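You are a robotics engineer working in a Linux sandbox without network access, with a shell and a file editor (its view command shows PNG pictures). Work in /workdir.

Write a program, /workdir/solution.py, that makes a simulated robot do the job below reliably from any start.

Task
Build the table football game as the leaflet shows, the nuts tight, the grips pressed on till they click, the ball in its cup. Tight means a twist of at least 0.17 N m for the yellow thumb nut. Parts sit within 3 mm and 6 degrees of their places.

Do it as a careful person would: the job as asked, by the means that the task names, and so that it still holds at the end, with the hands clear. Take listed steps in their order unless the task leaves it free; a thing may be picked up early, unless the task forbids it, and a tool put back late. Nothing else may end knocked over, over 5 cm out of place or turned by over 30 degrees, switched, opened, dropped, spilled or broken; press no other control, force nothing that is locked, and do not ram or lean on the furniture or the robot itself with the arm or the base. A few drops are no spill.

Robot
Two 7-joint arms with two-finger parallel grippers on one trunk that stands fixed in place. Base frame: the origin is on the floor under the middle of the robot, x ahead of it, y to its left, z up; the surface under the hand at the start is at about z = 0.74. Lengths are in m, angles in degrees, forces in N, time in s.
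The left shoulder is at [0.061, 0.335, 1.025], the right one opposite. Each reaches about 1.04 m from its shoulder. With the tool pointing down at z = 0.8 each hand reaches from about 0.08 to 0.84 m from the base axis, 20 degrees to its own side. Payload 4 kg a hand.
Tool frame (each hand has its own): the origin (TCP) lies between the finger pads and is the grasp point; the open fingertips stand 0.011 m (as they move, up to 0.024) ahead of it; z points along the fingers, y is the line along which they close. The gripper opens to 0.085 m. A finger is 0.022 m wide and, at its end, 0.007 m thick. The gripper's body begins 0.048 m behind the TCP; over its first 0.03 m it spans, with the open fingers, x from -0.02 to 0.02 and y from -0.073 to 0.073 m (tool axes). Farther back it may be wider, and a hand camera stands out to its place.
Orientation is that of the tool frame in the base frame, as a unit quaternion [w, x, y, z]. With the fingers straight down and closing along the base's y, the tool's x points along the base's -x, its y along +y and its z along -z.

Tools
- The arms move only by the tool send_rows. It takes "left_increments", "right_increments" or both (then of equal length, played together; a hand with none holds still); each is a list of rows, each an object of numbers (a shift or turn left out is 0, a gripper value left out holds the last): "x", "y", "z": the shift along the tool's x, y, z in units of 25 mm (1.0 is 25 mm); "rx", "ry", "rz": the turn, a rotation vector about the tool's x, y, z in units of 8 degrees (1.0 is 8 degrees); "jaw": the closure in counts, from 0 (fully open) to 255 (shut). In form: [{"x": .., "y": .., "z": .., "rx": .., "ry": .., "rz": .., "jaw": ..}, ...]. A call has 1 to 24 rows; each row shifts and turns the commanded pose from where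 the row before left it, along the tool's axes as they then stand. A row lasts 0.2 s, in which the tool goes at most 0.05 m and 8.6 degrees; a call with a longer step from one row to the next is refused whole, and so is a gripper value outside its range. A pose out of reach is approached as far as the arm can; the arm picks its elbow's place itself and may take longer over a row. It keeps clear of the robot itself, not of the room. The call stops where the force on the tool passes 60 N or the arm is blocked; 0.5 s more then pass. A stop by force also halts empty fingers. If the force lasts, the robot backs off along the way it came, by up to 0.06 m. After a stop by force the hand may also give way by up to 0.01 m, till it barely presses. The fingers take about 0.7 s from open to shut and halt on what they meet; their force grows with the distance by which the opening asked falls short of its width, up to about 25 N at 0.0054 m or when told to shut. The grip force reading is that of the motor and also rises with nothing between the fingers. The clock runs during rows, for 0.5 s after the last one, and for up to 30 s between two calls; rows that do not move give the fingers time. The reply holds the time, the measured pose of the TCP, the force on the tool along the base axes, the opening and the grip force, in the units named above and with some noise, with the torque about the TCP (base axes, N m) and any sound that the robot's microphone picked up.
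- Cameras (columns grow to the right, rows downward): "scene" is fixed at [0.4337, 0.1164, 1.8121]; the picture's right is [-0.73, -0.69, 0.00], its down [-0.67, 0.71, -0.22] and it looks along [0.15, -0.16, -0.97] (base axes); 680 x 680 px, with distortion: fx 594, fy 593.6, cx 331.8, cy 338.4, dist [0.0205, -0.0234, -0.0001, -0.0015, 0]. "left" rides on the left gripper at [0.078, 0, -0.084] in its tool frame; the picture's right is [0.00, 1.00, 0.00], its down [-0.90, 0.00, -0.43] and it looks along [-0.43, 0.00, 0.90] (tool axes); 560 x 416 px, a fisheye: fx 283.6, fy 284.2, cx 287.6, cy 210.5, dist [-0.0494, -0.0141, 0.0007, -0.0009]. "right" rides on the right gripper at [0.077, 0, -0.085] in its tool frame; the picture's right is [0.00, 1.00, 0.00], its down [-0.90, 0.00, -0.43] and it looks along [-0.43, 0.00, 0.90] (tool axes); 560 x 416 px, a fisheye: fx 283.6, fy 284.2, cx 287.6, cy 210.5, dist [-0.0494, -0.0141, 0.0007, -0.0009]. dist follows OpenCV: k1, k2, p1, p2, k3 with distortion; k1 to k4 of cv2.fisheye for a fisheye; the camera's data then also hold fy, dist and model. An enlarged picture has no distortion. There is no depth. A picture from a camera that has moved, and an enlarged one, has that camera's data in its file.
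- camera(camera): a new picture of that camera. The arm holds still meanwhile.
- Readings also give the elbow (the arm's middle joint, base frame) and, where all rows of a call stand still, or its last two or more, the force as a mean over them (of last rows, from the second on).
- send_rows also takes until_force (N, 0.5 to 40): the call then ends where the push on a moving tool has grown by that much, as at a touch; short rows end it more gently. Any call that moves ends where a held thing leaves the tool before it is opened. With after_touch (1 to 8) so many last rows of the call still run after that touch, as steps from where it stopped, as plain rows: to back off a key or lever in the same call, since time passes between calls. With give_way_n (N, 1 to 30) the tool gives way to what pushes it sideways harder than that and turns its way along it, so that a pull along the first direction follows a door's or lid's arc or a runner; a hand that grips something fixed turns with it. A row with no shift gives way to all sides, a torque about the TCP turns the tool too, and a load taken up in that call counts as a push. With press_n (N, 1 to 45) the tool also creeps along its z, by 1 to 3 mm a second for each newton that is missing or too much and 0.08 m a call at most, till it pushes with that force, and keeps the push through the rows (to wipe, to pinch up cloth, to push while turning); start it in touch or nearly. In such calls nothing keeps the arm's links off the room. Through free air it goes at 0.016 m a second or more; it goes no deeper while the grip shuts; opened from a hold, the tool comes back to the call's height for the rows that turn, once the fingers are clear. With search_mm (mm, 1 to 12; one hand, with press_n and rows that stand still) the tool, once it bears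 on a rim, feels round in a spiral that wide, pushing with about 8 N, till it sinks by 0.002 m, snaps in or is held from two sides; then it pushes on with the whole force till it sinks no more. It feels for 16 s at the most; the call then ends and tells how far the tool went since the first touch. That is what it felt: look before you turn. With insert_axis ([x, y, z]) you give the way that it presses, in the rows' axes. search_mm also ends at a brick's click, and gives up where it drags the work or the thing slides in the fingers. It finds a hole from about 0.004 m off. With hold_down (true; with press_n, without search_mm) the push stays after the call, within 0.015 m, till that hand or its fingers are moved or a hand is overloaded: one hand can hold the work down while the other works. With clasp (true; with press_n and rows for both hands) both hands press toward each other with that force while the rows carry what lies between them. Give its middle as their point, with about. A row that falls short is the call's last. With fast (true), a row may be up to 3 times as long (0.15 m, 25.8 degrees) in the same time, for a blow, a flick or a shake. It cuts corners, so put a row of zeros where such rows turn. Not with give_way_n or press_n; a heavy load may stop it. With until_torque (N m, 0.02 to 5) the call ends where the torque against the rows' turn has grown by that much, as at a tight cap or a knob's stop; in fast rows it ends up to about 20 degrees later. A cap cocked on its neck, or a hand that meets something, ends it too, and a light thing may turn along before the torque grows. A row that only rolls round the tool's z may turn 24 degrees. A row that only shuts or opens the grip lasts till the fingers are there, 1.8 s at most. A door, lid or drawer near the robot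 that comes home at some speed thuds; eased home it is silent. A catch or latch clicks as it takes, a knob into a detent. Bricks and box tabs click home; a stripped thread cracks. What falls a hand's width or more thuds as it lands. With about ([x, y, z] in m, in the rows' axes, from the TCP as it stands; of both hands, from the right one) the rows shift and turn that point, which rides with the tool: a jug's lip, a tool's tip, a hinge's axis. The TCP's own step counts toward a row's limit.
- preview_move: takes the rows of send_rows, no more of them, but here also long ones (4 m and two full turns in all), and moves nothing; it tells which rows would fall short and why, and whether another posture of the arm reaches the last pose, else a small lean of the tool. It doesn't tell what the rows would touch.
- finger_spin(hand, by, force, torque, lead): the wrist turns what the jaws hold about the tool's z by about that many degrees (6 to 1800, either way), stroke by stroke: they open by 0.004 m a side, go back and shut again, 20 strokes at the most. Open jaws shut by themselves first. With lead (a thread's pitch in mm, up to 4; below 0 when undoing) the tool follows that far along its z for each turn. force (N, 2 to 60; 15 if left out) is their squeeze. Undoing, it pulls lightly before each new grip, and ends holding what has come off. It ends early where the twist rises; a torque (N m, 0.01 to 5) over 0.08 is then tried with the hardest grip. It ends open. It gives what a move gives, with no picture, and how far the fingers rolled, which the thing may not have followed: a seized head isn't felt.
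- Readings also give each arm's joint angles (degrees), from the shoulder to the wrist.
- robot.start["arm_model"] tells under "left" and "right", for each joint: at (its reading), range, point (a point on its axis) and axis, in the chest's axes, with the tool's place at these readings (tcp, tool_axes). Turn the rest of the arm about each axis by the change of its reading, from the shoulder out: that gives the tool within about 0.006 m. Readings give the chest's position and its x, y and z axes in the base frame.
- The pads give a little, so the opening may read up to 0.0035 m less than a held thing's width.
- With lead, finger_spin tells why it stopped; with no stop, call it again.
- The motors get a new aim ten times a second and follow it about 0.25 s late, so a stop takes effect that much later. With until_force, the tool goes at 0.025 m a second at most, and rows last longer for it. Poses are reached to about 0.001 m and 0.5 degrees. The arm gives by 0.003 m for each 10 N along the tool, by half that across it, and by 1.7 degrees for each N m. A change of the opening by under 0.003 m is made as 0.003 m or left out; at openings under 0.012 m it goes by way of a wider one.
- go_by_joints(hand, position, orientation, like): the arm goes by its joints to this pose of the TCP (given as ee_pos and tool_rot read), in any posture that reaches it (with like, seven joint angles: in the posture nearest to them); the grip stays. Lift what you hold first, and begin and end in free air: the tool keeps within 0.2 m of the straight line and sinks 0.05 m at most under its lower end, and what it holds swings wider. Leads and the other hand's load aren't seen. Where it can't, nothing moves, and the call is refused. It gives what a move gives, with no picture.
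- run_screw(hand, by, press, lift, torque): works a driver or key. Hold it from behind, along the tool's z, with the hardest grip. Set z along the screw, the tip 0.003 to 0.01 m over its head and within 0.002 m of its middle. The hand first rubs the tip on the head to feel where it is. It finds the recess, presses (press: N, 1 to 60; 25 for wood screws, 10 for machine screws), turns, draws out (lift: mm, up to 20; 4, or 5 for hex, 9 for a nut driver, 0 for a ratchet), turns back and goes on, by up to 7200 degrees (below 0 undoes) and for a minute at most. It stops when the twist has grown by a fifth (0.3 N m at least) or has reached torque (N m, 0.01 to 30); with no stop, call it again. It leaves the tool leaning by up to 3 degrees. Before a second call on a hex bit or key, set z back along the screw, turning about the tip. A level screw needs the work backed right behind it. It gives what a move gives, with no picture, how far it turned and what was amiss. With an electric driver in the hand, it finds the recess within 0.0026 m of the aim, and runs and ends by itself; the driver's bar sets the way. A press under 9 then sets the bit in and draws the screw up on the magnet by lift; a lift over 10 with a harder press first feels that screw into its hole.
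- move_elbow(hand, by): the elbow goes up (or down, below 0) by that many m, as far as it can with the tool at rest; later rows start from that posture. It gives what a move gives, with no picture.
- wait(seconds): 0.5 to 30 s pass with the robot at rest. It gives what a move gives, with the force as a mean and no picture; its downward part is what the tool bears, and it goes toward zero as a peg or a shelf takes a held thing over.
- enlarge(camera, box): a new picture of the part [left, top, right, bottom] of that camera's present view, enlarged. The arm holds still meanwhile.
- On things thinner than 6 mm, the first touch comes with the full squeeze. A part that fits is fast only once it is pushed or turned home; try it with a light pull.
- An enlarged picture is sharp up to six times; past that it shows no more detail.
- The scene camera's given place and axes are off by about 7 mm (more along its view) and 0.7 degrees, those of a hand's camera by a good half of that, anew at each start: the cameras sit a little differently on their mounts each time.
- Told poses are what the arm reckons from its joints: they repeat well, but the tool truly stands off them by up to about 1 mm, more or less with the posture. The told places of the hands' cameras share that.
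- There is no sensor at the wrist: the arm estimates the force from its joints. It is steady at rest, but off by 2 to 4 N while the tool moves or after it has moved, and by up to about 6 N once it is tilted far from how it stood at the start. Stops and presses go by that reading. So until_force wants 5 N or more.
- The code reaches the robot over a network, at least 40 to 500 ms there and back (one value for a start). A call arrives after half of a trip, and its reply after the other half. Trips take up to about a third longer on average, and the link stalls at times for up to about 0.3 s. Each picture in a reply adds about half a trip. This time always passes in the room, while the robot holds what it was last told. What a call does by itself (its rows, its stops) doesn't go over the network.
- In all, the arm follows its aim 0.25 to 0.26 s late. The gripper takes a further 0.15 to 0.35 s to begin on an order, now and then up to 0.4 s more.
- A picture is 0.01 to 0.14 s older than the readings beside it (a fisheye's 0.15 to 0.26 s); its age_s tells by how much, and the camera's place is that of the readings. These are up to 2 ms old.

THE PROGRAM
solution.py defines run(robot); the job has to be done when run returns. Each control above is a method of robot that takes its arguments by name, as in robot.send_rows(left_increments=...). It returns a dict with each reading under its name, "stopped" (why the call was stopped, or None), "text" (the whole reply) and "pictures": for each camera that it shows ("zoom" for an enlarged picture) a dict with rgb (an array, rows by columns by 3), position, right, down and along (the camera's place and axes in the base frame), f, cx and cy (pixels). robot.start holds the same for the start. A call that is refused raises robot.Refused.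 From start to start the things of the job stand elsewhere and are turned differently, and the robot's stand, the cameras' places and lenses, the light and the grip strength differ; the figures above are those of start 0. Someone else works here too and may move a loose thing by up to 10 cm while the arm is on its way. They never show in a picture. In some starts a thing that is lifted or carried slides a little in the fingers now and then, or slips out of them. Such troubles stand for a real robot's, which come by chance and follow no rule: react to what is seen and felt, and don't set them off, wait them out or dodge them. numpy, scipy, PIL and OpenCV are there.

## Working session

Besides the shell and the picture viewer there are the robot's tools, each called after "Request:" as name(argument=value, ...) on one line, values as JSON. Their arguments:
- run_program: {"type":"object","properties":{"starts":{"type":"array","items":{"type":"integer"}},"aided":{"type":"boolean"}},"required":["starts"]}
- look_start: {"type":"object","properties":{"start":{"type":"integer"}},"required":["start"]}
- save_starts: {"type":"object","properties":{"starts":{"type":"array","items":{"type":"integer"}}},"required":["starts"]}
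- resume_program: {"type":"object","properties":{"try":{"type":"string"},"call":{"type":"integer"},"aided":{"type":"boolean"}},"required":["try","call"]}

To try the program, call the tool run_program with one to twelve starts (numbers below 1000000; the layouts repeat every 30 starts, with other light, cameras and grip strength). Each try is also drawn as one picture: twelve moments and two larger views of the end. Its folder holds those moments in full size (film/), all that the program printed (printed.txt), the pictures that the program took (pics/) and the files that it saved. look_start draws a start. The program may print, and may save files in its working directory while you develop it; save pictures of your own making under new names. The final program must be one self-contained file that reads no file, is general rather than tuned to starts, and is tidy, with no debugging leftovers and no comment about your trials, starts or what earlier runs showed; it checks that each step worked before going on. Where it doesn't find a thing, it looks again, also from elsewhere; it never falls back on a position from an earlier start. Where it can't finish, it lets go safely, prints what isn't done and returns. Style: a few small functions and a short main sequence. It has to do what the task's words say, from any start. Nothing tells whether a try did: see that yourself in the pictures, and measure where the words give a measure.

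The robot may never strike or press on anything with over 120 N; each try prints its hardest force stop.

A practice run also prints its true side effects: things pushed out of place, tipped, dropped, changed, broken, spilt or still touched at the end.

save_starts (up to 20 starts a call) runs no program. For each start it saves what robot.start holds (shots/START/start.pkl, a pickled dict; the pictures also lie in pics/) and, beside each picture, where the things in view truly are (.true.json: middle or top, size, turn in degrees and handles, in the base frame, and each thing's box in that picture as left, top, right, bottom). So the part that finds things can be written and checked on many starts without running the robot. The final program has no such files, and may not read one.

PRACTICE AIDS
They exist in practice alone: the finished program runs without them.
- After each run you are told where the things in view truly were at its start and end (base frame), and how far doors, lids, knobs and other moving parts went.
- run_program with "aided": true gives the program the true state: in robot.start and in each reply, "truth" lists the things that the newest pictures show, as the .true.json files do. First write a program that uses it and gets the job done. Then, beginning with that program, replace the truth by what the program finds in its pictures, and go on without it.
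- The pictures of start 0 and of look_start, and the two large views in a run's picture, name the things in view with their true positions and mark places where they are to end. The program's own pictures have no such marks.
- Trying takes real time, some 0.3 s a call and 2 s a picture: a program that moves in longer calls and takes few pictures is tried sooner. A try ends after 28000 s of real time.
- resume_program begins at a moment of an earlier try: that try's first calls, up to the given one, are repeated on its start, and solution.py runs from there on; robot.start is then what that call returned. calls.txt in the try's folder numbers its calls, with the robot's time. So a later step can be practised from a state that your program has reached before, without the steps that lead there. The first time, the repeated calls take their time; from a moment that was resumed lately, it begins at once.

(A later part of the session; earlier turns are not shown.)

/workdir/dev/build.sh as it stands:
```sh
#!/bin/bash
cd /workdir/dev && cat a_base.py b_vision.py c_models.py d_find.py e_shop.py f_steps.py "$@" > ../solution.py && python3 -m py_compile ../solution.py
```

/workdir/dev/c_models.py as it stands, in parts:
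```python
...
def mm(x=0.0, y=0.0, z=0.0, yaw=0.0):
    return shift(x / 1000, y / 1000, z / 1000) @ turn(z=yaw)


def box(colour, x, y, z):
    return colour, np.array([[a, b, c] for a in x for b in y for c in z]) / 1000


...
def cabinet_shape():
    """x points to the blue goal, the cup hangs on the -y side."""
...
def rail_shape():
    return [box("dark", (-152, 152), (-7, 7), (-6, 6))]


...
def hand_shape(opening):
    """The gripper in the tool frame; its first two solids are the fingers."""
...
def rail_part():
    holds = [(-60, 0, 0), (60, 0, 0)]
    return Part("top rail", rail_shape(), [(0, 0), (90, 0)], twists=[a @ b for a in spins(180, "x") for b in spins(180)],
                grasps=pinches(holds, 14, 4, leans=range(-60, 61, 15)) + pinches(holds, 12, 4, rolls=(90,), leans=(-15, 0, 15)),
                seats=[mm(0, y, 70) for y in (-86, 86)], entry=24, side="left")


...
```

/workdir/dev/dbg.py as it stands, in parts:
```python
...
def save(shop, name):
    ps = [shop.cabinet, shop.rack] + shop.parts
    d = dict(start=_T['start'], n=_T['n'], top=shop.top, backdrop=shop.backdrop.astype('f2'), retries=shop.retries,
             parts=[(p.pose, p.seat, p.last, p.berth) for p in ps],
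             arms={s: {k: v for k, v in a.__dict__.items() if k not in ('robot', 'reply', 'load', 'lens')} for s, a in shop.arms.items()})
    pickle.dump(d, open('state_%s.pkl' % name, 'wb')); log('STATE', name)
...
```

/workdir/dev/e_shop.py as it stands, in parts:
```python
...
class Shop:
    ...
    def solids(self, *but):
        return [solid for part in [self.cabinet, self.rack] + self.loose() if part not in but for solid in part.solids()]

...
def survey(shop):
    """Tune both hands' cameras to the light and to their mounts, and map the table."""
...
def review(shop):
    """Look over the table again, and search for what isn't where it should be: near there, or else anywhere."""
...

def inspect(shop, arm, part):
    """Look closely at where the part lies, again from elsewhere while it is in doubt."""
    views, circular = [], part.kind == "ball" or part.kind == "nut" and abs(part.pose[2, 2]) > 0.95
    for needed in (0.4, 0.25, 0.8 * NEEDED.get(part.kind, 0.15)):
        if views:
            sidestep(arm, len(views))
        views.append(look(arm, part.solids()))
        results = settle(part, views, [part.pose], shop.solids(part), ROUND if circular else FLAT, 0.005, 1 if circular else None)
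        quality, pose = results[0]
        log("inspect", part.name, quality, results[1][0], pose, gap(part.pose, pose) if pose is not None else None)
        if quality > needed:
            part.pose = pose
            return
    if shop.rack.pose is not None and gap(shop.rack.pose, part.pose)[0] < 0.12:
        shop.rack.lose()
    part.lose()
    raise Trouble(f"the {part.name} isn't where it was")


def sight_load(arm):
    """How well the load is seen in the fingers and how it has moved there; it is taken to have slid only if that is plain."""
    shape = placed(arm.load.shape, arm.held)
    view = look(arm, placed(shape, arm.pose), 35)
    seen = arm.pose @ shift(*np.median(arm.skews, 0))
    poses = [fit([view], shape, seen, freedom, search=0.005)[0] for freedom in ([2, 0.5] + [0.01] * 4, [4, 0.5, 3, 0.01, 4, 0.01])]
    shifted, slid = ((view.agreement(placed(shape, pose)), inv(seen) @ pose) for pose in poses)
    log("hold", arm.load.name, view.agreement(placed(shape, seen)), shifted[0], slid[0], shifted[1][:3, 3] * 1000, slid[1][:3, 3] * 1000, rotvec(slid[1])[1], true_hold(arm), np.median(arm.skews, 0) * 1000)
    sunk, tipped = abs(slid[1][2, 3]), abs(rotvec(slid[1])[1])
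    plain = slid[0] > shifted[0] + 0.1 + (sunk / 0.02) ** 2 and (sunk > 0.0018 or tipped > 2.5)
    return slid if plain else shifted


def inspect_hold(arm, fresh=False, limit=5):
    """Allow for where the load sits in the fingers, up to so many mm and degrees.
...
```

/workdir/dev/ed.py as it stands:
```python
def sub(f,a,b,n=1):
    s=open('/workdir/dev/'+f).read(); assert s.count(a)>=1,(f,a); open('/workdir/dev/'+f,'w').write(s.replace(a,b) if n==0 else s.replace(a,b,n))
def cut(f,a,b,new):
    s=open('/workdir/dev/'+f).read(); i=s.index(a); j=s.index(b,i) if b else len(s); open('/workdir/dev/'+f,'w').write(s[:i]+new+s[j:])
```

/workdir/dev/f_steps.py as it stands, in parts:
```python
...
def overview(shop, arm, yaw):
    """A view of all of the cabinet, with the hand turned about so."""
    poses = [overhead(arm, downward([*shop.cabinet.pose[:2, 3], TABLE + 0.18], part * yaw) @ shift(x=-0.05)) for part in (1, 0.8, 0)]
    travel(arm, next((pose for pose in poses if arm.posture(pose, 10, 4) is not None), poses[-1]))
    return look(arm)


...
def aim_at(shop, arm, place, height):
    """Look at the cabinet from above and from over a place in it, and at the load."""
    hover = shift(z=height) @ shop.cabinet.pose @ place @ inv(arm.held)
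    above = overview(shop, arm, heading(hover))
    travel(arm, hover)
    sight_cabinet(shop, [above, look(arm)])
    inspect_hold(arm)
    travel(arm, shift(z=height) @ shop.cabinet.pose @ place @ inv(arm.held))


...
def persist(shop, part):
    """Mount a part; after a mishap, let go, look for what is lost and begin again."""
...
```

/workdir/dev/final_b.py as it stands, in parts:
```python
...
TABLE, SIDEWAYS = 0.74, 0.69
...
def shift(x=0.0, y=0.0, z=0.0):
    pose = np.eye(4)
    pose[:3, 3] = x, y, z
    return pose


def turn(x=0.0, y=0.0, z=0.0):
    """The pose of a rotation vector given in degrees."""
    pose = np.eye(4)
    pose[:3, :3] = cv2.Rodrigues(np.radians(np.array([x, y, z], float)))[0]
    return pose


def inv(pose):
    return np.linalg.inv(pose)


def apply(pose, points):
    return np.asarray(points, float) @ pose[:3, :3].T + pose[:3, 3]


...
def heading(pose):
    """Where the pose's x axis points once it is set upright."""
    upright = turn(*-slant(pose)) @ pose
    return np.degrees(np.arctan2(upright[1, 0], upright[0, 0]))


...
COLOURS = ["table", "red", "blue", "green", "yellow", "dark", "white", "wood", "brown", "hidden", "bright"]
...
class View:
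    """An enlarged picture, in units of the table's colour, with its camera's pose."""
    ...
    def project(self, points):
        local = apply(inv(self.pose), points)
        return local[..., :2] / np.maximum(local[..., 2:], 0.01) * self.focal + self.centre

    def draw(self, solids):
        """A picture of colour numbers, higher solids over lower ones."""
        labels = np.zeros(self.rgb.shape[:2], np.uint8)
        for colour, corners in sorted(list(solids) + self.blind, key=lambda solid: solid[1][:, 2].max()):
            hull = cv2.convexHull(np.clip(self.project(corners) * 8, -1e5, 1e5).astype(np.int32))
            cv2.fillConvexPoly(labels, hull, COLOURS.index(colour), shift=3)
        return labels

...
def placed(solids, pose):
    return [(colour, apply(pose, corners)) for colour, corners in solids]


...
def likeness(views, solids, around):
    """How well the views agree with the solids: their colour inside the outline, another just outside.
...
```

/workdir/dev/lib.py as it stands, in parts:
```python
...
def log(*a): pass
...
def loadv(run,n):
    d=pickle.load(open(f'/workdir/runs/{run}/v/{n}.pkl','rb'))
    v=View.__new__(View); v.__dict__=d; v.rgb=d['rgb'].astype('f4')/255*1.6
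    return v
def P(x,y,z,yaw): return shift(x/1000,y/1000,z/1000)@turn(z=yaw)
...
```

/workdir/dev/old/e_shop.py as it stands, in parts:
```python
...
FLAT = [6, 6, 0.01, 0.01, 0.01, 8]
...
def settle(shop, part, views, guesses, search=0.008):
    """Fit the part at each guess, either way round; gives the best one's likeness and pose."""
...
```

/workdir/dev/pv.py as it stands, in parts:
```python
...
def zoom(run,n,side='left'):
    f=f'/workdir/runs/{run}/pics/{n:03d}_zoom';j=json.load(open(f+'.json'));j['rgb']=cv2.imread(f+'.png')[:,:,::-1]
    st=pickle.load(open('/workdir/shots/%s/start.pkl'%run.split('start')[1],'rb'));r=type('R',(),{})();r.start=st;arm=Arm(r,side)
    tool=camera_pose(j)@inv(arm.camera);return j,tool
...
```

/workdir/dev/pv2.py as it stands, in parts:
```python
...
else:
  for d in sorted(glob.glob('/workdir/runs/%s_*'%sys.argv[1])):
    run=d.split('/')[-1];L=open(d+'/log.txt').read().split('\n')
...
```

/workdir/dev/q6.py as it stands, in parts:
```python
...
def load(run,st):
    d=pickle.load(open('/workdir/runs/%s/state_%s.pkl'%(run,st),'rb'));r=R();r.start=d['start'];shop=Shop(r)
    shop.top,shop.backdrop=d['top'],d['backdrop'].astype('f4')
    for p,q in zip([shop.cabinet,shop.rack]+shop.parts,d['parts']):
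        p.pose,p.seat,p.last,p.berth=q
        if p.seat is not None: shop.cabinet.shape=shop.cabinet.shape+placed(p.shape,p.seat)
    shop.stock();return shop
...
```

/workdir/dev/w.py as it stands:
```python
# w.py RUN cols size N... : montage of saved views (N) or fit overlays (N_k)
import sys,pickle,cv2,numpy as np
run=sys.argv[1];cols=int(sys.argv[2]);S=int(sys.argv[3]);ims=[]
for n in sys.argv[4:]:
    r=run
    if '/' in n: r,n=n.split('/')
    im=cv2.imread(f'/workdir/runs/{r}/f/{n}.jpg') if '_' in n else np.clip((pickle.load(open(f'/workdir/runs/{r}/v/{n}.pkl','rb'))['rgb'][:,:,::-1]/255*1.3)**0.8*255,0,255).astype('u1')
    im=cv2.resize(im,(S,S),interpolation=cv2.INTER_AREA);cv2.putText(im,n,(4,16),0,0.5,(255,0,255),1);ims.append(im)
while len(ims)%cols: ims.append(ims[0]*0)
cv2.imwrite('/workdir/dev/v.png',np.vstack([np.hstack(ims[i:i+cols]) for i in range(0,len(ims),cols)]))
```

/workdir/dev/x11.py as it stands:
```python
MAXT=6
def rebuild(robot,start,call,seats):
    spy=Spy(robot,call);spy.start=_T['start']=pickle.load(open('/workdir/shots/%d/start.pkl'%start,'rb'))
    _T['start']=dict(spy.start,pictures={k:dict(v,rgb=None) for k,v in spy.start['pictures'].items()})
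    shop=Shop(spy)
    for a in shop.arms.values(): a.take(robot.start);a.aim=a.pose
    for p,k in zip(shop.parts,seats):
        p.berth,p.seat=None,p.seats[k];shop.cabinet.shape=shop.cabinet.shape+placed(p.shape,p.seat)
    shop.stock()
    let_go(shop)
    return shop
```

```bash
cd /workdir/dev && ls ../runs/041_start187/v | sort -n | awk -F. '$1>375 && $1<510 {printf "%s ",$1}'; grep -E "^#(4[3-9][0-9]|50[0-9]) " ../runs/041_start187/log.txt | grep -v review | cut -c1-170; python3 w.py 041_start187 3 530 383 385 388 497 500 503 || python3 w.py 041_start187 3 530 383 385 388 497 503
```

```text
376 383 385 387 388 451 453 455 459 464 466 468 470 472 474 476 481 483 485 490 492 497 500 502 503 #431 t1000 feel 20 18.47 [-2.78 -2.97 18.47] [-1.6 -0.2  1.4] 
#433 t1004 feel 21 18.07 [ 0.92  4.03 18.07] [ 0.5 -1.1  3.4] 
#435 t1008 feel 22 17.47 [ 1.42 -3.17 17.47] [-0.7  0.5  0.9] 
#437 t1013 feel 23 18.17 [-2.68  0.63 18.17] [0.6 0.  1.7] 
#439 t1017 feel 24 17.07 [ 2.52  1.83 17.07] [-1.4 -1.2  0.6] 
#441 t1022 feel 25 16.27 [-0.78 -3.27 16.27] [0.4 1.  1. ] 
#441 t1022 TROUBLE the top rail doesn't go in
#445 t1035 set down l [451.5 405.7 779.0 y-90.2 s0.5] off [0. 0. 0.] F [-2.3 -0.6 -0.1] T [0.12, -0.18, 0.07] o 0.0141 40.1 J [-23  38 -16 115  18  30  84] stopped in row
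#476 t1097 locate cabinet (0.4676,[513.4 -56.4 740.0 y-90.8]) (0,None) tilted (0,None)
#485 t1124 locate top rail (0.4923,[452.7 401.8 746.0 y89.8]) (0.4092,[452.4 401.8 747.0 y89.8 s90.0]) (0.06584,[453.4 602.4 746.0 y89.8]) tilted (0.5689,[452.9 402.2 743
#485 t1124 route top rail left 0.3538 14 [452.9 461.8 766.3 y-90.2] [428.2 4.8 830.3 y-90.8] True
#490 t1155 inspect top rail 0.2737 0 [452.5 401.0 746.0 y89.8] (0.0007648,0.003928)
#492 t1158 inspect top rail 0.4403 0 [452.4 401.7 746.0 y89.8] (0.0003627,0.005242)
#495 t1167 grasp top rail 0.0141 14
#497 t1170 hold top rail 0.993 0.998 0.9988 [0.   0.08 0.  ] [-0.    0.08  0.61] 0.3608  [-0.    0.63  0.  ]
#502 t1181 cabinet 0.8234 [513.2 -55.9 740.0 y-90.6] [-0.49 -0.21  0.  ] 0.2112
#503 t1181 hold top rail 0.4082 0.412 0.4133 [ 0.   -0.11  0.  ] [ 0.   -0.12  0.49] 1.025  [-0.    0.65  0.  ]
#507 t1191 feel 0 0.002245 [ 0.44 -0.83  0.  ] [1.  0.8 1.4] 
```

View /workdir/dev/v.png

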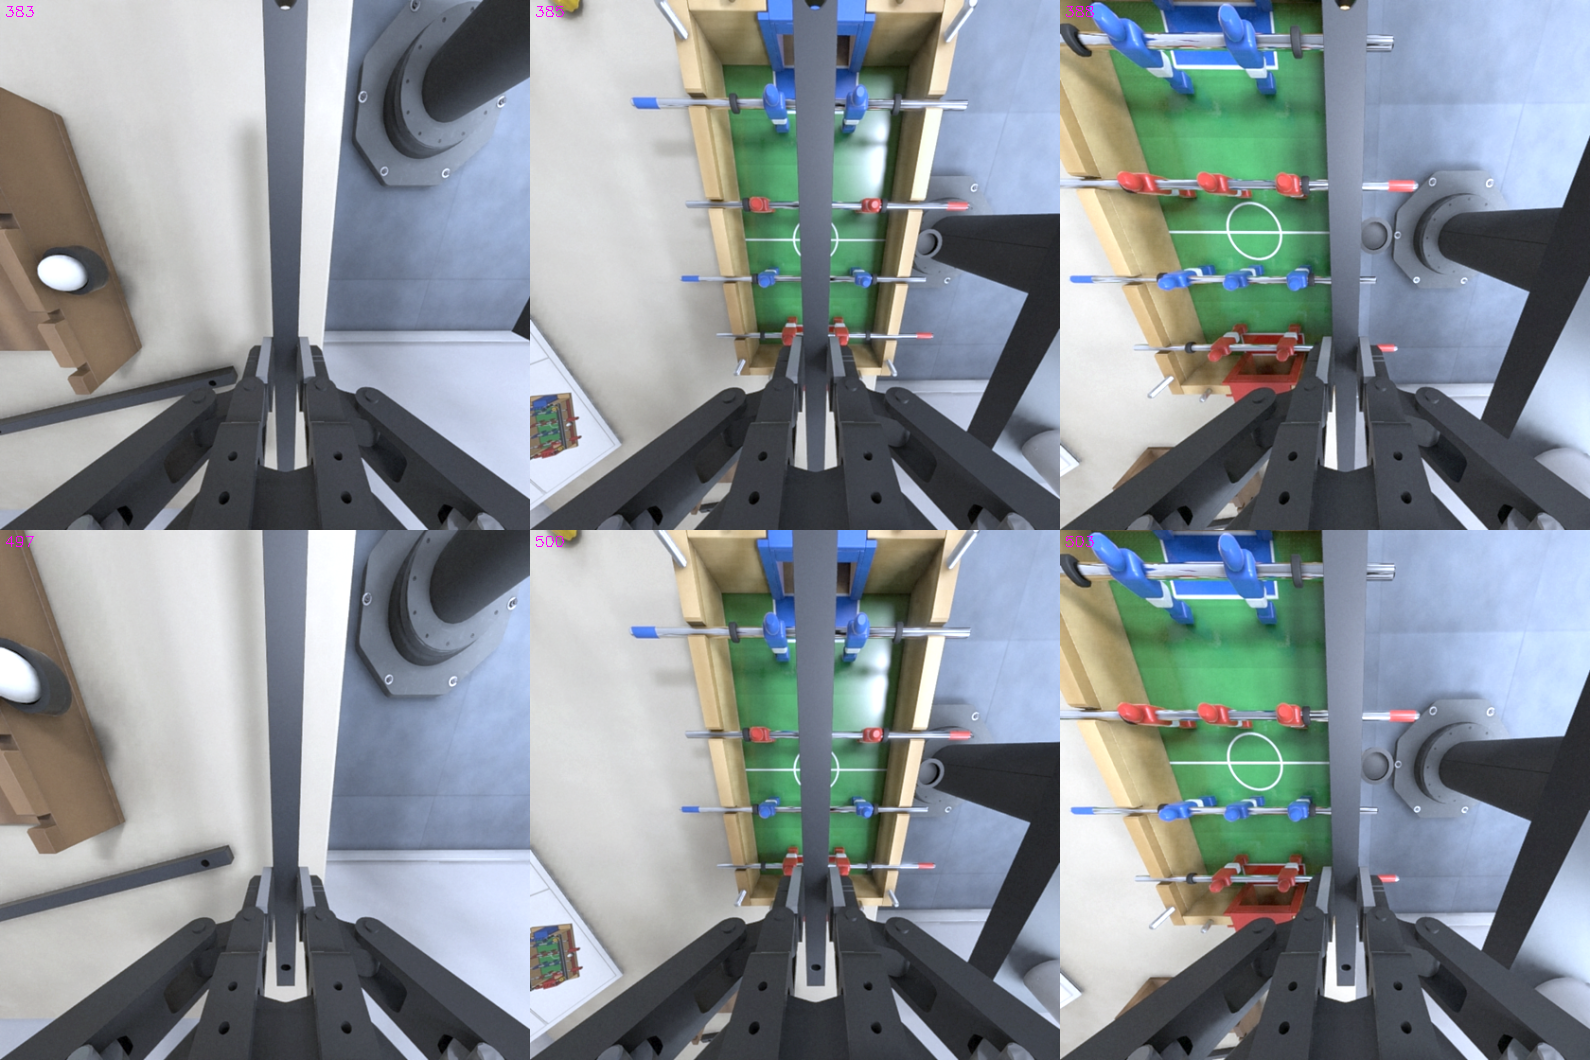

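```bash
cd /workdir/dev && cat > pv3.py <<'E'
exec(open('lib.py').read())
import re,glob,sys
def piece(a,b): return [box("dark",(a,b),(-7,7),(-6,6))]
for d in sorted(sum((glob.glob('/workdir/runs/%s_*'%a) for a in sys.argv[1:]),[])):
    run=d.split('/')[-1];o=[]
    for l in open(d+'/log.txt'):
        m=re.match(r'#(\d+) t\d+ inspect top rail ([\d.e-]+) \S+ \[(\S+) (\S+) (\S+) y(\S+)\]',l)
        if not m or ' s' in m[6]: continue
        v=loadv(run,int(m[1]));p=P(*map(float,m.groups()[2:]));S=placed(rail_shape(),p);r=[]
        for s in (-1,1):
            px=v.project(apply(p,[[s*.152,0,0]]))[0]
            if not((px>0)&(px<560)).all(): continue
            i=likeness([v],placed(piece(s*132,s*149),p),[]);u=likeness([v],placed(piece(s*157,s*174),p),[])
            def mean(a,b):
                lab=v.draw(placed([box("dark",(s*a,s*b),(-4,4),(6,))],p))==COLOURS.index('dark')
                return v.rgb[lab].mean() if lab.any() else np.nan
            r.append('%.2f/%.2f'%(i,u))
        o.append('%s q%.2f %s'%(m[1],float(m[2]),','.join(r)))
    print(run[-3:],' | '.join(o),flush=True)
E
python3 pv3.py 040 041 035
```

```text
150 66 q0.40 0.53/-0.01 | 68 q0.52 0.46/-0.08,0.45/-0.10 | 83 q0.44 0.31/0.00,0.31/0.00 | 370 q0.24 0.49/0.01 | 372 q0.42 0.44/-0.07,0.54/-0.12 | 398 q0.32 0.51/-0.01 | 400 q0.47 0.44/-0.08,0.52/-0.12
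151 92 q0.27 0.20/0.00,0.53/0.18 | 94 q0.46 0.46/0.00,0.00/0.00 | 111 q0.23 0.52/-0.01 | 113 q0.44 0.47/-0.15,0.41/0.06 | 368 q0.37 0.31/0.02 | 370 q0.44 0.40/-0.10 | 397 q0.55 0.47/0.01
152 103 q0.46 0.31/-0.00,0.55/0.17 | 118 q0.44 0.30/0.00,0.55/0.19 | 340 q0.28 0.47/0.01 | 344 q0.45 0.45/-0.12,0.49/-0.12 | 366 q0.37 0.47/-0.02 | 368 q0.51 0.44/-0.13,0.50/-0.15
153 158 q0.48 0.34/0.00,0.42/0.23 | 171 q0.45 0.33/0.00,0.45/0.26 | 405 q0.33 0.46/-0.01 | 409 q0.47 0.44/-0.14,0.47/-0.13 | 431 q0.41 0.46/-0.02
154 161 q0.31 0.49/-0.01 | 163 q0.46 0.44/-0.10,0.43/-0.13 | 180 q0.37 0.28/0.00,0.45/0.00 | 182 q0.46 0.44/0.00,0.00/0.00 | 423 q0.38 0.35/0.01 | 425 q0.41 0.26/-0.00,0.43/0.00 | 453 q0.37 0.32/0.01 | 455 q0.44 0.40/-0.02,0.27/-0.15
155 92 q0.46 0.48/-0.02 | 131 q0.19 0.51/-0.02 | 133 q0.44 0.39/-0.12,0.44/-0.11 | 199 q0.52 0.29/-0.00,0.43/0.26 | 321 q0.51 0.29/-0.00,0.47/0.34 | 368 q0.50 0.51/0.07 | 412 q0.47 0.28/-0.00,0.45/0.30
156 91 q0.47 0.51/-0.01 | 105 q0.35 0.48/-0.03 | 107 q0.47 0.45/-0.11,0.41/-0.11 | 335 q0.43 0.36/0.01 | 361 q0.56 0.50/-0.01
157 106 q0.41 0.33/-0.00,0.16/0.00 | 121 q0.40 0.30/-0.00,0.21/0.00 | 123 q0.46 0.41/-0.00,0.00/0.00 | 379 q0.27 0.43/-0.01 | 383 q0.42 0.42/-0.11,0.46/-0.14 | 405 q0.36 0.47/-0.01 | 407 q0.47 0.41/-0.10,0.45/-0.17
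158 144 q0.45 0.31/0.00,0.57/0.12 | 158 q0.55 0.33/-0.00,0.55/0.13 | 396 q0.32 0.48/0.02 | 400 q0.48 0.45/-0.11,0.45/-0.12 | 423 q0.42 0.47/0.01
159 104 q0.41 0.50/-0.01 | 118 q0.43 0.32/0.00,0.37/0.00 | 391 q0.33 0.48/-0.01 | 393 q0.48 0.44/-0.08,0.47/-0.13 | 415 q0.38 0.50/-0.02 | 417 q0.50 0.43/-0.08,0.47/-0.15
160 64 q0.53 0.52/-0.01 | 77 q0.45 0.00/0.00,0.34/-0.00 | 346 q0.31 0.47/-0.01 | 348 q0.45 0.47/-0.13,0.43/-0.12 | 372 q0.40 0.50/-0.01
161 119 q0.47 0.29/-0.00,0.56/0.11 | 178 q0.52 0.55/0.09,0.29/-0.00 | 192 q0.47 0.29/0.00,0.55/0.07 | 418 q0.41 0.39/0.03 | 443 q0.28 0.46/-0.00 | 445 q0.44 0.55/-0.14,0.44/-0.10
174 117 q0.48 0.32/-0.05,0.48/0.24 | 131 q0.21 0.50/0.00 | 135 q0.47 0.45/-0.12,0.42/-0.07 | 420 q0.54 0.44/0.00 | 450 q0.45 0.33/0.00
175 92 q0.40 0.51/0.02 | 104 q0.44 0.29/0.00,0.56/0.15 | 343 q0.27 0.51/0.02 | 347 q0.44 0.44/-0.13,0.51/-0.15 | 369 q0.35 0.49/0.01 | 371 q0.48 0.43/-0.13,0.51/-0.15
176 95 q0.52 0.32/-0.00,0.38/0.00 | 107 q0.37 0.53/-0.00 | 109 q0.50 0.47/-0.11,0.38/-0.12 | 480 q0.52 0.45/0.02 | 506 q0.30 0.51/-0.00 | 508 q0.45 0.45/-0.09,0.52/-0.15
177 100 q0.43 0.31/0.00,0.52/0.38 | 113 q0.45 0.50/-0.01 | 351 q0.29 0.48/0.01 | 355 q0.46 0.44/-0.08,0.51/-0.11 | 380 q0.53 0.46/-0.09
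178 107 q0.48 0.33/0.00,0.46/0.34 | 122 q0.20 0.45/-0.02 | 124 q0.45 0.45/-0.09,0.36/-0.12 | 355 q0.45 0.28/0.00 | 383 q0.46 0.28/0.01
179 130 q0.59 0.36/0.00,0.51/0.18 | 144 q0.53 0.33/-0.00,0.59/0.17
180 64 q0.47 0.55/-0.01 | 77 q0.54 0.30/0.00,0.48/0.21 | 322 q0.28 0.49/0.01 | 326 q0.44 0.44/-0.09,0.53/-0.12 | 390 q0.26 0.49/-0.01 | 392 q0.43 0.44/-0.10,0.49/-0.13 | 419 q0.38 0.52/-0.02 | 421 q0.50 0.44/-0.10,0.51/-0.14
181 95 q0.37 0.29/0.00,0.56/0.12 | 97 q0.46 0.44/0.00,0.00/0.00 | 111 q0.40 0.29/-0.00,0.55/0.09 | 363 q0.43 0.37/-0.05,0.36/-0.03 | 388 q0.28 0.51/0.02 | 390 q0.45 0.45/-0.15,0.54/-0.17
182 103 q0.47 0.32/0.00,0.51/0.07 | 115 q0.32 0.47/0.01 | 117 q0.44 0.44/-0.07,0.41/-0.10 | 505 q0.50 0.45/0.00 | 529 q0.41 0.35/0.01
183 120 q0.36 0.30/-0.00,0.52/0.32 | 122 q0.46 0.44/0.00,0.00/0.00 | 164 q0.39 0.31/-0.00,0.50/0.35 | 166 q0.49 0.44/-0.00,0.00/0.00 | 181 q0.45 0.51/-0.01 | 420 q0.36 0.36/0.00 | 424 q0.43 0.45/-0.10 | 449 q0.51 0.41/0.01
184 154 q0.19 0.43/-0.02 | 156 q0.45 0.42/-0.14,0.45/-0.16 | 170 q0.44 0.32/-0.00,0.54/0.10 | 410 q0.41 0.42/0.01 | 436 q0.39 0.32/0.01 | 440 q0.45 0.44/-0.11
185 92 q0.47 0.46/0.00 | 108 q0.34 0.48/0.01 | 110 q0.47 0.45/-0.14,0.38/-0.11 | 380 q0.52 0.46/0.00 | 406 q0.38 0.33/0.01 | 410 q0.46 0.31/-0.00,0.44/-0.10
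186 90 q0.40 0.58/0.15,0.31/0.00 | 92 q0.50 0.00/0.00,0.44/0.00 | 104 q0.47 0.52/0.02 | 153 q0.44 0.53/0.01 | 376 q0.31 0.53/0.02 | 378 q0.47 0.46/-0.12,0.54/-0.15 | 403 q0.53 0.42/-0.03
187 106 q0.35 0.31/-0.00,0.44/0.21 | 108 q0.46 0.43/-0.00,0.00/0.00 | 120 q0.42 0.32/-0.00,0.42/0.17 | 374 q0.24 0.35/0.34 | 376 q0.28 0.41/0.26,0.00/0.00 | 490 q0.27 0.46/-0.02 | 492 q0.44 0.45/-0.12,0.47/0.01 | 516 q0.33 0.35/-0.03,0.34/0.00 | 518 q0.44 0.40/-0.03,0.00/0.00
188 150 q0.46 0.30/0.00,0.44/0.00 | 190 q0.45 0.30/-0.00,0.43/0.20 | 205 q0.48 0.31/0.00,0.42/0.00 | 456 q0.30 0.46/-0.01 | 460 q0.45 0.44/-0.09,0.47/-0.12 | 486 q0.39 0.40/0.02 | 490 q0.44 0.35/-0.17,0.44/-0.05
189 143 q0.43 0.52/-0.02 | 156 q0.45 0.33/0.00,0.54/0.10 | 406 q0.34 0.48/0.02 | 408 q0.47 0.44/-0.12,0.51/-0.15 | 432 q0.45 0.50/0.01
190 66 q0.43 0.53/-0.02 | 80 q0.38 0.32/-0.00,0.44/0.00 | 82 q0.49 0.45/-0.00,0.00/0.00 | 303 q0.32 0.51/-0.02 | 305 q0.47 0.44/-0.13,0.50/-0.09 | 329 q0.39 0.50/-0.02 | 331 q0.51 0.44/-0.15,0.50/-0.15
191 113 q0.44 0.51/0.05,0.30/-0.00 | 127 q0.30 0.47/-0.02 | 129 q0.45 0.44/-0.10,0.45/-0.13 | 361 q0.50 0.43/-0.00 | 387 q0.41 0.32/0.01
192 125 q0.43 0.48/0.02 | 139 q0.54 0.43/0.00,0.31/0.00 | 561 q0.43 0.37/-0.02,0.33/0.00 | 585 q0.45 0.40/0.01
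193 103 q0.51 0.32/-0.00,0.48/0.35 | 117 q0.35 0.46/0.00 | 119 q0.47 0.44/-0.14,0.43/-0.18 | 358 q0.53 0.42/0.00 | 386 q0.51 0.36/0.01
194 116 q0.48 0.52/-0.01 | 129 q0.29 0.21/0.00,0.56/0.08 | 131 q0.47 0.43/0.00,0.00/0.00 | 360 q0.25 0.48/-0.00 | 364 q0.43 0.45/-0.11,0.54/-0.16 | 386 q0.34 0.49/-0.01 | 388 q0.49 0.44/-0.11,0.52/-0.13
195 106 q0.44 0.47/-0.02 | 118 q0.40 0.29/0.00,0.48/0.39 | 120 q0.47 0.43/-0.00,0.00/0.00 | 352 q0.26 0.45/0.00 | 356 q0.44 0.45/-0.11,0.52/-0.15 | 378 q0.29 0.46/0.00 | 380 q0.46 0.52/-0.13,0.45/-0.10
196 111 q0.48 0.32/0.00,0.48/0.33 | 125 q0.54 0.34/-0.00,0.46/0.29 | 376 q0.31 0.50/0.00 | 378 q0.47 0.43/-0.08,0.53/-0.12 | 400 q0.37 0.49/0.00 | 402 q0.50 0.52/-0.11,0.43/-0.09
197 107 q0.50 0.49/0.01 | 377 q0.28 0.49/0.01 | 379 q0.44 0.44/-0.10,0.47/-0.13 | 404 q0.46 0.38/0.01
```

```bash
cd /workdir/dev && cat > e3.py <<'E'
from ed import *
sub('e_shop.py','''def inspect(shop, arm, part):''','''def shows_end(views, pose, around):
    """Whether a rail is seen to end where it should; its sides look the same however far it has moved along."""
    stretches = [[placed([box("dark", side * np.array(span), (-7, 7), (-6, 6))], pose) for span in ((132, 149), (157, 174))]
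                 for side in (-1, 1)]
    return any(0.5 * likeness(views, last, around) > likeness(views, beyond, around) + 0.03 for last, beyond in stretches)


def inspect(shop, arm, part):''')
sub('e_shop.py','''        if quality > needed:
''','''        log("end", part.kind == "rail" and pose is not None and shows_end(views, pose, shop.solids(part)))
        if quality > needed and (part.kind != "rail" or shows_end(views, pose, shop.solids(part))):
''')
sub('e_shop.py','''    return slid if plain else shifted''','''    return slid if plain or arm.load.kind == "rail" and tipped > 6 else shifted''')
sub('f_steps.py','''    """Look at the cabinet from above and from over a place in it, and at the load."""
    hover = shift(z=height) @ shop.cabinet.pose @ place @ inv(arm.held)
    above = overview(shop, arm, heading(hover))
''','''    """Look at the cabinet from above and from over a place in it, and at the load; a rail shows best over the field."""
    hover = shift(z=height) @ shop.cabinet.pose @ place @ inv(arm.held)
    above = overview(shop, arm, heading(hover))
    if arm.load.kind == "rail":
        inspect_hold(arm)
''')
E
python3 e3.py; cat > pv4.py <<'E'
__name__='x';exec(open('pv.py').read())
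bad=n=0
for d in sorted(sum((glob.glob('/workdir/runs/%s_*'%a) for a in sys.argv[1:]),[])):
    run=d.split('/')[-1];vs=[];last=-9
    for l in open(d+'/log.txt'):
        m=re.match(r'#(\d+) t\d+ inspect top rail ([\d.e-]+) \S+ \[(\S+) (\S+) (\S+) y(\S+?)( s\S+)?\]',l)
        if not m: continue
        k=int(m[1]);vs=(vs if k-last<6 else [])+[loadv(run,k)];last=k
        p=P(*map(float,m.groups()[2:6]))@turn(x=90*bool(m[7]));n+=1
        if not shows_end(vs,p,[]): print(run,k,len(vs),m[2],'no end')
print(n)
vs=[];bal=np.array([1.08,1,.85])
for k in (473,475,477):
    j,tool=zoom('043_start216',k);vs.append(View(j,bal,np.eye(4),placed(hand_shape(28),tool)))
    cab=placed(cabinet_shape(),P(546.5,-56.5,740,-90))
    q,p=settle(rail_part(),vs,[P(456,-55,810,87)],cab,FLAT,.005)[0];print(k,q,p[:3,3],shows_end(vs,p,cab))
E
python3 pv4.py 040 041 035 030 045
cat > x12.py <<'E'
def run(robot):
    shop=rebuild(robot,216,376,[0]*6)
    try: survey(shop)
    except Trouble as t: log('TROUBLE',t)
    shop.parts[7].pose=P7=shift(.539,.41,TABLE)@turn(z=74)@shop.parts[7].lies[0]
    p=shop.parts[6];p.pose,p.last=None,mm(461,-57,810)
    review(shop);save(shop,'5')
    if persist(shop,p) and persist(shop,shop.parts[7]): log('DONE')
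E
./build.sh dbg.py x11.py x12.py
```

```text
041_start187 374 1 0.2369 no end
041_start187 376 2 0.2848 no end
296
473 0.05765070167361329 [ 0.45 -0.06  0.81] True
475 0.1292712737074972 [ 0.45 -0.06  0.81] True
477 0.1761764786528202 [ 0.45 -0.06  0.81] True
```

```bash
cd /workdir; ls; ls dev; tail -30 solution.py
```

```text
__pycache__
dev
pics
runs
shots
solution.py
start0
a_base.py
b_vision.py
bak10
bench.py
build.sh
c_models.py
d1.py
d10.py
d11.py
d2.py
d3.py
d4.py
d5.py
d6.py
d7.py
d8.py
d9.py
d_find.py
dbg.py
dims.py
drop.py
e1.py
e2.py
e3.py
e4.py
e5.py
e6.py
e7.py
e_shop.py
ed.py
ends.py
f_steps.py
final.sh
final_a.py
final_b.py
fsim.py
g1.py
g2.py
g3.py
g4.py
g5.py
lib.py
lib0.py
lint.py
m0.png
m1.png
mk6.sh
mont.py
mountL23.pkl
mountR23.pkl
o1.txt
o2.txt
old
p.py
pc.py
pv.py
pv2.py
pv3.py
pv4.py
q1.py
q10.py
q11.py
q12.py
q13.py
q14.py
q15.py
q16.py
q17.py
q18.py
q19.py
q2.py
q20.py
q21.py
q22.py
q3.py
q4.py
q5.py
q6.py
q7.py
q8.py
q9.py
rect.py
rs.py
s1.txt
s2.txt
sh.py
sim.py
sim2.py
sim3.py
st.py
sumry.sh
t0.py
t1.py
t2.py
v.png
v.py
v2.png
w.py
x1.py
x10.py
x11.py
x12.py
x2.py
x3.py
x4.py
x5.py
x6.py
x7.py
x8.py
x9.py
z_run.py
MAXT = 6
def true_hold(arm):
    tr = _T.get('truth')
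    if not tr: return ''
    tr = tr['things'] if isinstance(tr, dict) else tr
    p = arm.pose @ arm.held
    pts = np.vstack([c for _, c in placed(arm.load.shape, p)]); mid = (pts.min(0) + pts.max(0)) / 2
    c = [t for t in tr if arm.load.kind in t['name'] and 'centre' in t]
    if not c: return 'no truth'
    t = min(c, key=lambda t: np.linalg.norm(np.array(t['centre']) - mid))
    return 'TRUE %s %s' % (_fmt(1000 * (np.array(t['centre']) - mid) @ arm.pose[:3, :3]), {k: v for k, v in t.items() if k not in ('name', 'centre', 'box', 'size', 'handles', 'foot_top_z')})
MAXT=6
def rebuild(robot,start,call,seats):
    spy=Spy(robot,call);spy.start=_T['start']=pickle.load(open('/workdir/shots/%d/start.pkl'%start,'rb'))
    _T['start']=dict(spy.start,pictures={k:dict(v,rgb=None) for k,v in spy.start['pictures'].items()})
    shop=Shop(spy)
    for a in shop.arms.values(): a.take(robot.start);a.aim=a.pose
    for p,k in zip(shop.parts,seats):
        p.berth,p.seat=None,p.seats[k];shop.cabinet.shape=shop.cabinet.shape+placed(p.shape,p.seat)
    shop.stock()
    let_go(shop)
    return shop
def run(robot):
    shop=rebuild(robot,216,376,[0]*6)
    try: survey(shop)
    except Trouble as t: log('TROUBLE',t)
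    shop.parts[7].pose=P7=shift(.539,.41,TABLE)@turn(z=74)@shop.parts[7].lies[0]
    p=shop.parts[6];p.pose,p.last=None,mm(461,-57,810)
    review(shop);save(shop,'5')
    if persist(shop,p) and persist(shop,shop.parts[7]): log('DONE')
[ctx3] grip slides on freely, force only in last 1.5mm, snap between 9 and 25 N; arms soft (0.55 mm/N) -> push both hands by position. search_mm tilts tool 9deg: avoid for grips. nut total roll ~2170deg. full run ~20 min real. log/show calls must stay on own lines (stripped mechanically).
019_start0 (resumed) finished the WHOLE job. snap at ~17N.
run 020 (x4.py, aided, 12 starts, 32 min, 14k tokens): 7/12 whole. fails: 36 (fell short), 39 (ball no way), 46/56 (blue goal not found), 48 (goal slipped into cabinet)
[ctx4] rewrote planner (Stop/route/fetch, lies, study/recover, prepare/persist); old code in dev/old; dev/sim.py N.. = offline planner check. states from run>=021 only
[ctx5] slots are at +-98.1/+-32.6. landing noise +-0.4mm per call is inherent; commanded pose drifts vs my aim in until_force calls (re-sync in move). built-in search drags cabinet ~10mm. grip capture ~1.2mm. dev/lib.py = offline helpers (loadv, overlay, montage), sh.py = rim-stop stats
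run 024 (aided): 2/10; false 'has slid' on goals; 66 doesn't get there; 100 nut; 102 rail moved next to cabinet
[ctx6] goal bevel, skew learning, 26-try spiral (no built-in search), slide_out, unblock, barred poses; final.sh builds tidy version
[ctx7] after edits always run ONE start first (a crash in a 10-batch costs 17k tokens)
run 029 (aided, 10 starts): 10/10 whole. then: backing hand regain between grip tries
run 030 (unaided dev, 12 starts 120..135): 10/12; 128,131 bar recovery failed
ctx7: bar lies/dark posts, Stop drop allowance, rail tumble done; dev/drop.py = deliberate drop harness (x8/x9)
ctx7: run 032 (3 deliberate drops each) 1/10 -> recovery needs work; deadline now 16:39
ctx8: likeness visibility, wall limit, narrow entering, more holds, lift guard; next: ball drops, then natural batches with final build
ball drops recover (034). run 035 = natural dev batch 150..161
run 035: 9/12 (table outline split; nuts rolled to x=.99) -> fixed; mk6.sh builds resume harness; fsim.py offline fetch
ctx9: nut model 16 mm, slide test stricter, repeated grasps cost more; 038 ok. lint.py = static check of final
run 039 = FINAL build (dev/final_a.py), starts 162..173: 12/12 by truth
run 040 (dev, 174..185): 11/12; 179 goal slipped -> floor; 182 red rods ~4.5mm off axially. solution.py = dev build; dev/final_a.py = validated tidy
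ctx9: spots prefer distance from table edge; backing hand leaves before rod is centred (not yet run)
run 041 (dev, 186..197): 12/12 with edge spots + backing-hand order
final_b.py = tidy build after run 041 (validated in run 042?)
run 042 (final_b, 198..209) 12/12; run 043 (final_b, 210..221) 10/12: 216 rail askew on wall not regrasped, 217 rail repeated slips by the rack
```

Request:
resume_program(try="043_start216", call=376)

```text
start 216: the program ran to its end; ended at 1989 s after 372 calls; force stops 0; side effects: none; picture: runs/046_start216/film.png
truly, at the start (base frame, m): football cabinet middle [0.741, 0.033, 0.784], turned -94.0 degrees; red defence rod middle [0.713, 0.334, 0.783], turned -90.0 degrees; blue attack rod middle [0.736, 0.294, 0.783], turned 90.0 degrees; red attack rod middle [0.713, 0.426, 0.783], turned -90.0 degrees; blue defence rod middle [0.736, 0.386, 0.783], turned 90.0 degrees; red goal middle [0.651, -0.214, 0.766], turned 101.0 degrees; red score bar middle [0.567, -0.205, 0.757], turned -4.0 degrees; top rail middle [0.503, 0.027, 0.746], turned -92.0 degrees; blue goal middle [0.669, -0.463, 0.766], turned -161.0 degrees; blue score bar middle [0.544, -0.442, 0.757], turned 52.0 degrees; top rail middle [0.595, 0.107, 0.746], turned -88.0 degrees; small ball middle [0.623, 0.36, 0.795], turned -90.0 degrees; red rod grip middle [0.764, -0.314, 0.749], turned -89.0 degrees; blue rod grip middle [0.76, -0.237, 0.749], turned 57.0 degrees; red rod grip middle [0.688, -0.295, 0.749], turned -77.0 degrees; blue rod grip middle [0.588, -0.322, 0.749], turned 109.0 degrees
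truly, at the end (base frame, m): football cabinet middle [0.532, -0.057, 0.784], turned -90.0 degrees; red defence rod middle [0.535, 0.042, 0.786], turned -90.0 degrees; blue attack rod middle [0.557, -0.025, 0.786], turned 90.0 degrees; red attack rod middle [0.534, -0.09, 0.786], turned -90.0 degrees; blue defence rod middle [0.557, -0.156, 0.786], turned 90.0 degrees; red goal middle [0.547, 0.101, 0.778], turned 90.0 degrees; red score bar middle [0.581, -0.533, 0.757], turned -94.0 degrees; top rail middle [0.449, -0.055, 0.809], turned -95.0 degrees; blue goal middle [0.546, -0.214, 0.778], turned -90.0 degrees; blue score bar middle [0.544, -0.442, 0.757], turned 52.0 degrees; top rail middle [0.539, 0.41, 0.746], turned 74.0 degrees; small ball middle [0.623, 0.36, 0.795], turned -90.0 degrees; red rod grip middle [0.764, -0.314, 0.749], turned -89.0 degrees; blue rod grip middle [0.76, -0.237, 0.749], turned 57.0 degrees; red rod grip middle [0.688, -0.295, 0.749], turned -77.0 degrees; blue rod grip middle [0.588, -0.322, 0.749], turned 109.0 degrees
top rail: the top rail isn't where it was
top rail: the top rail isn't where it was
top rail: the top rail isn't where it was
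top rail: the top rail isn't where it was
top rail: the top rail isn't found
top rail: the top rail isn't where it was
top rail: the top rail isn't found
```

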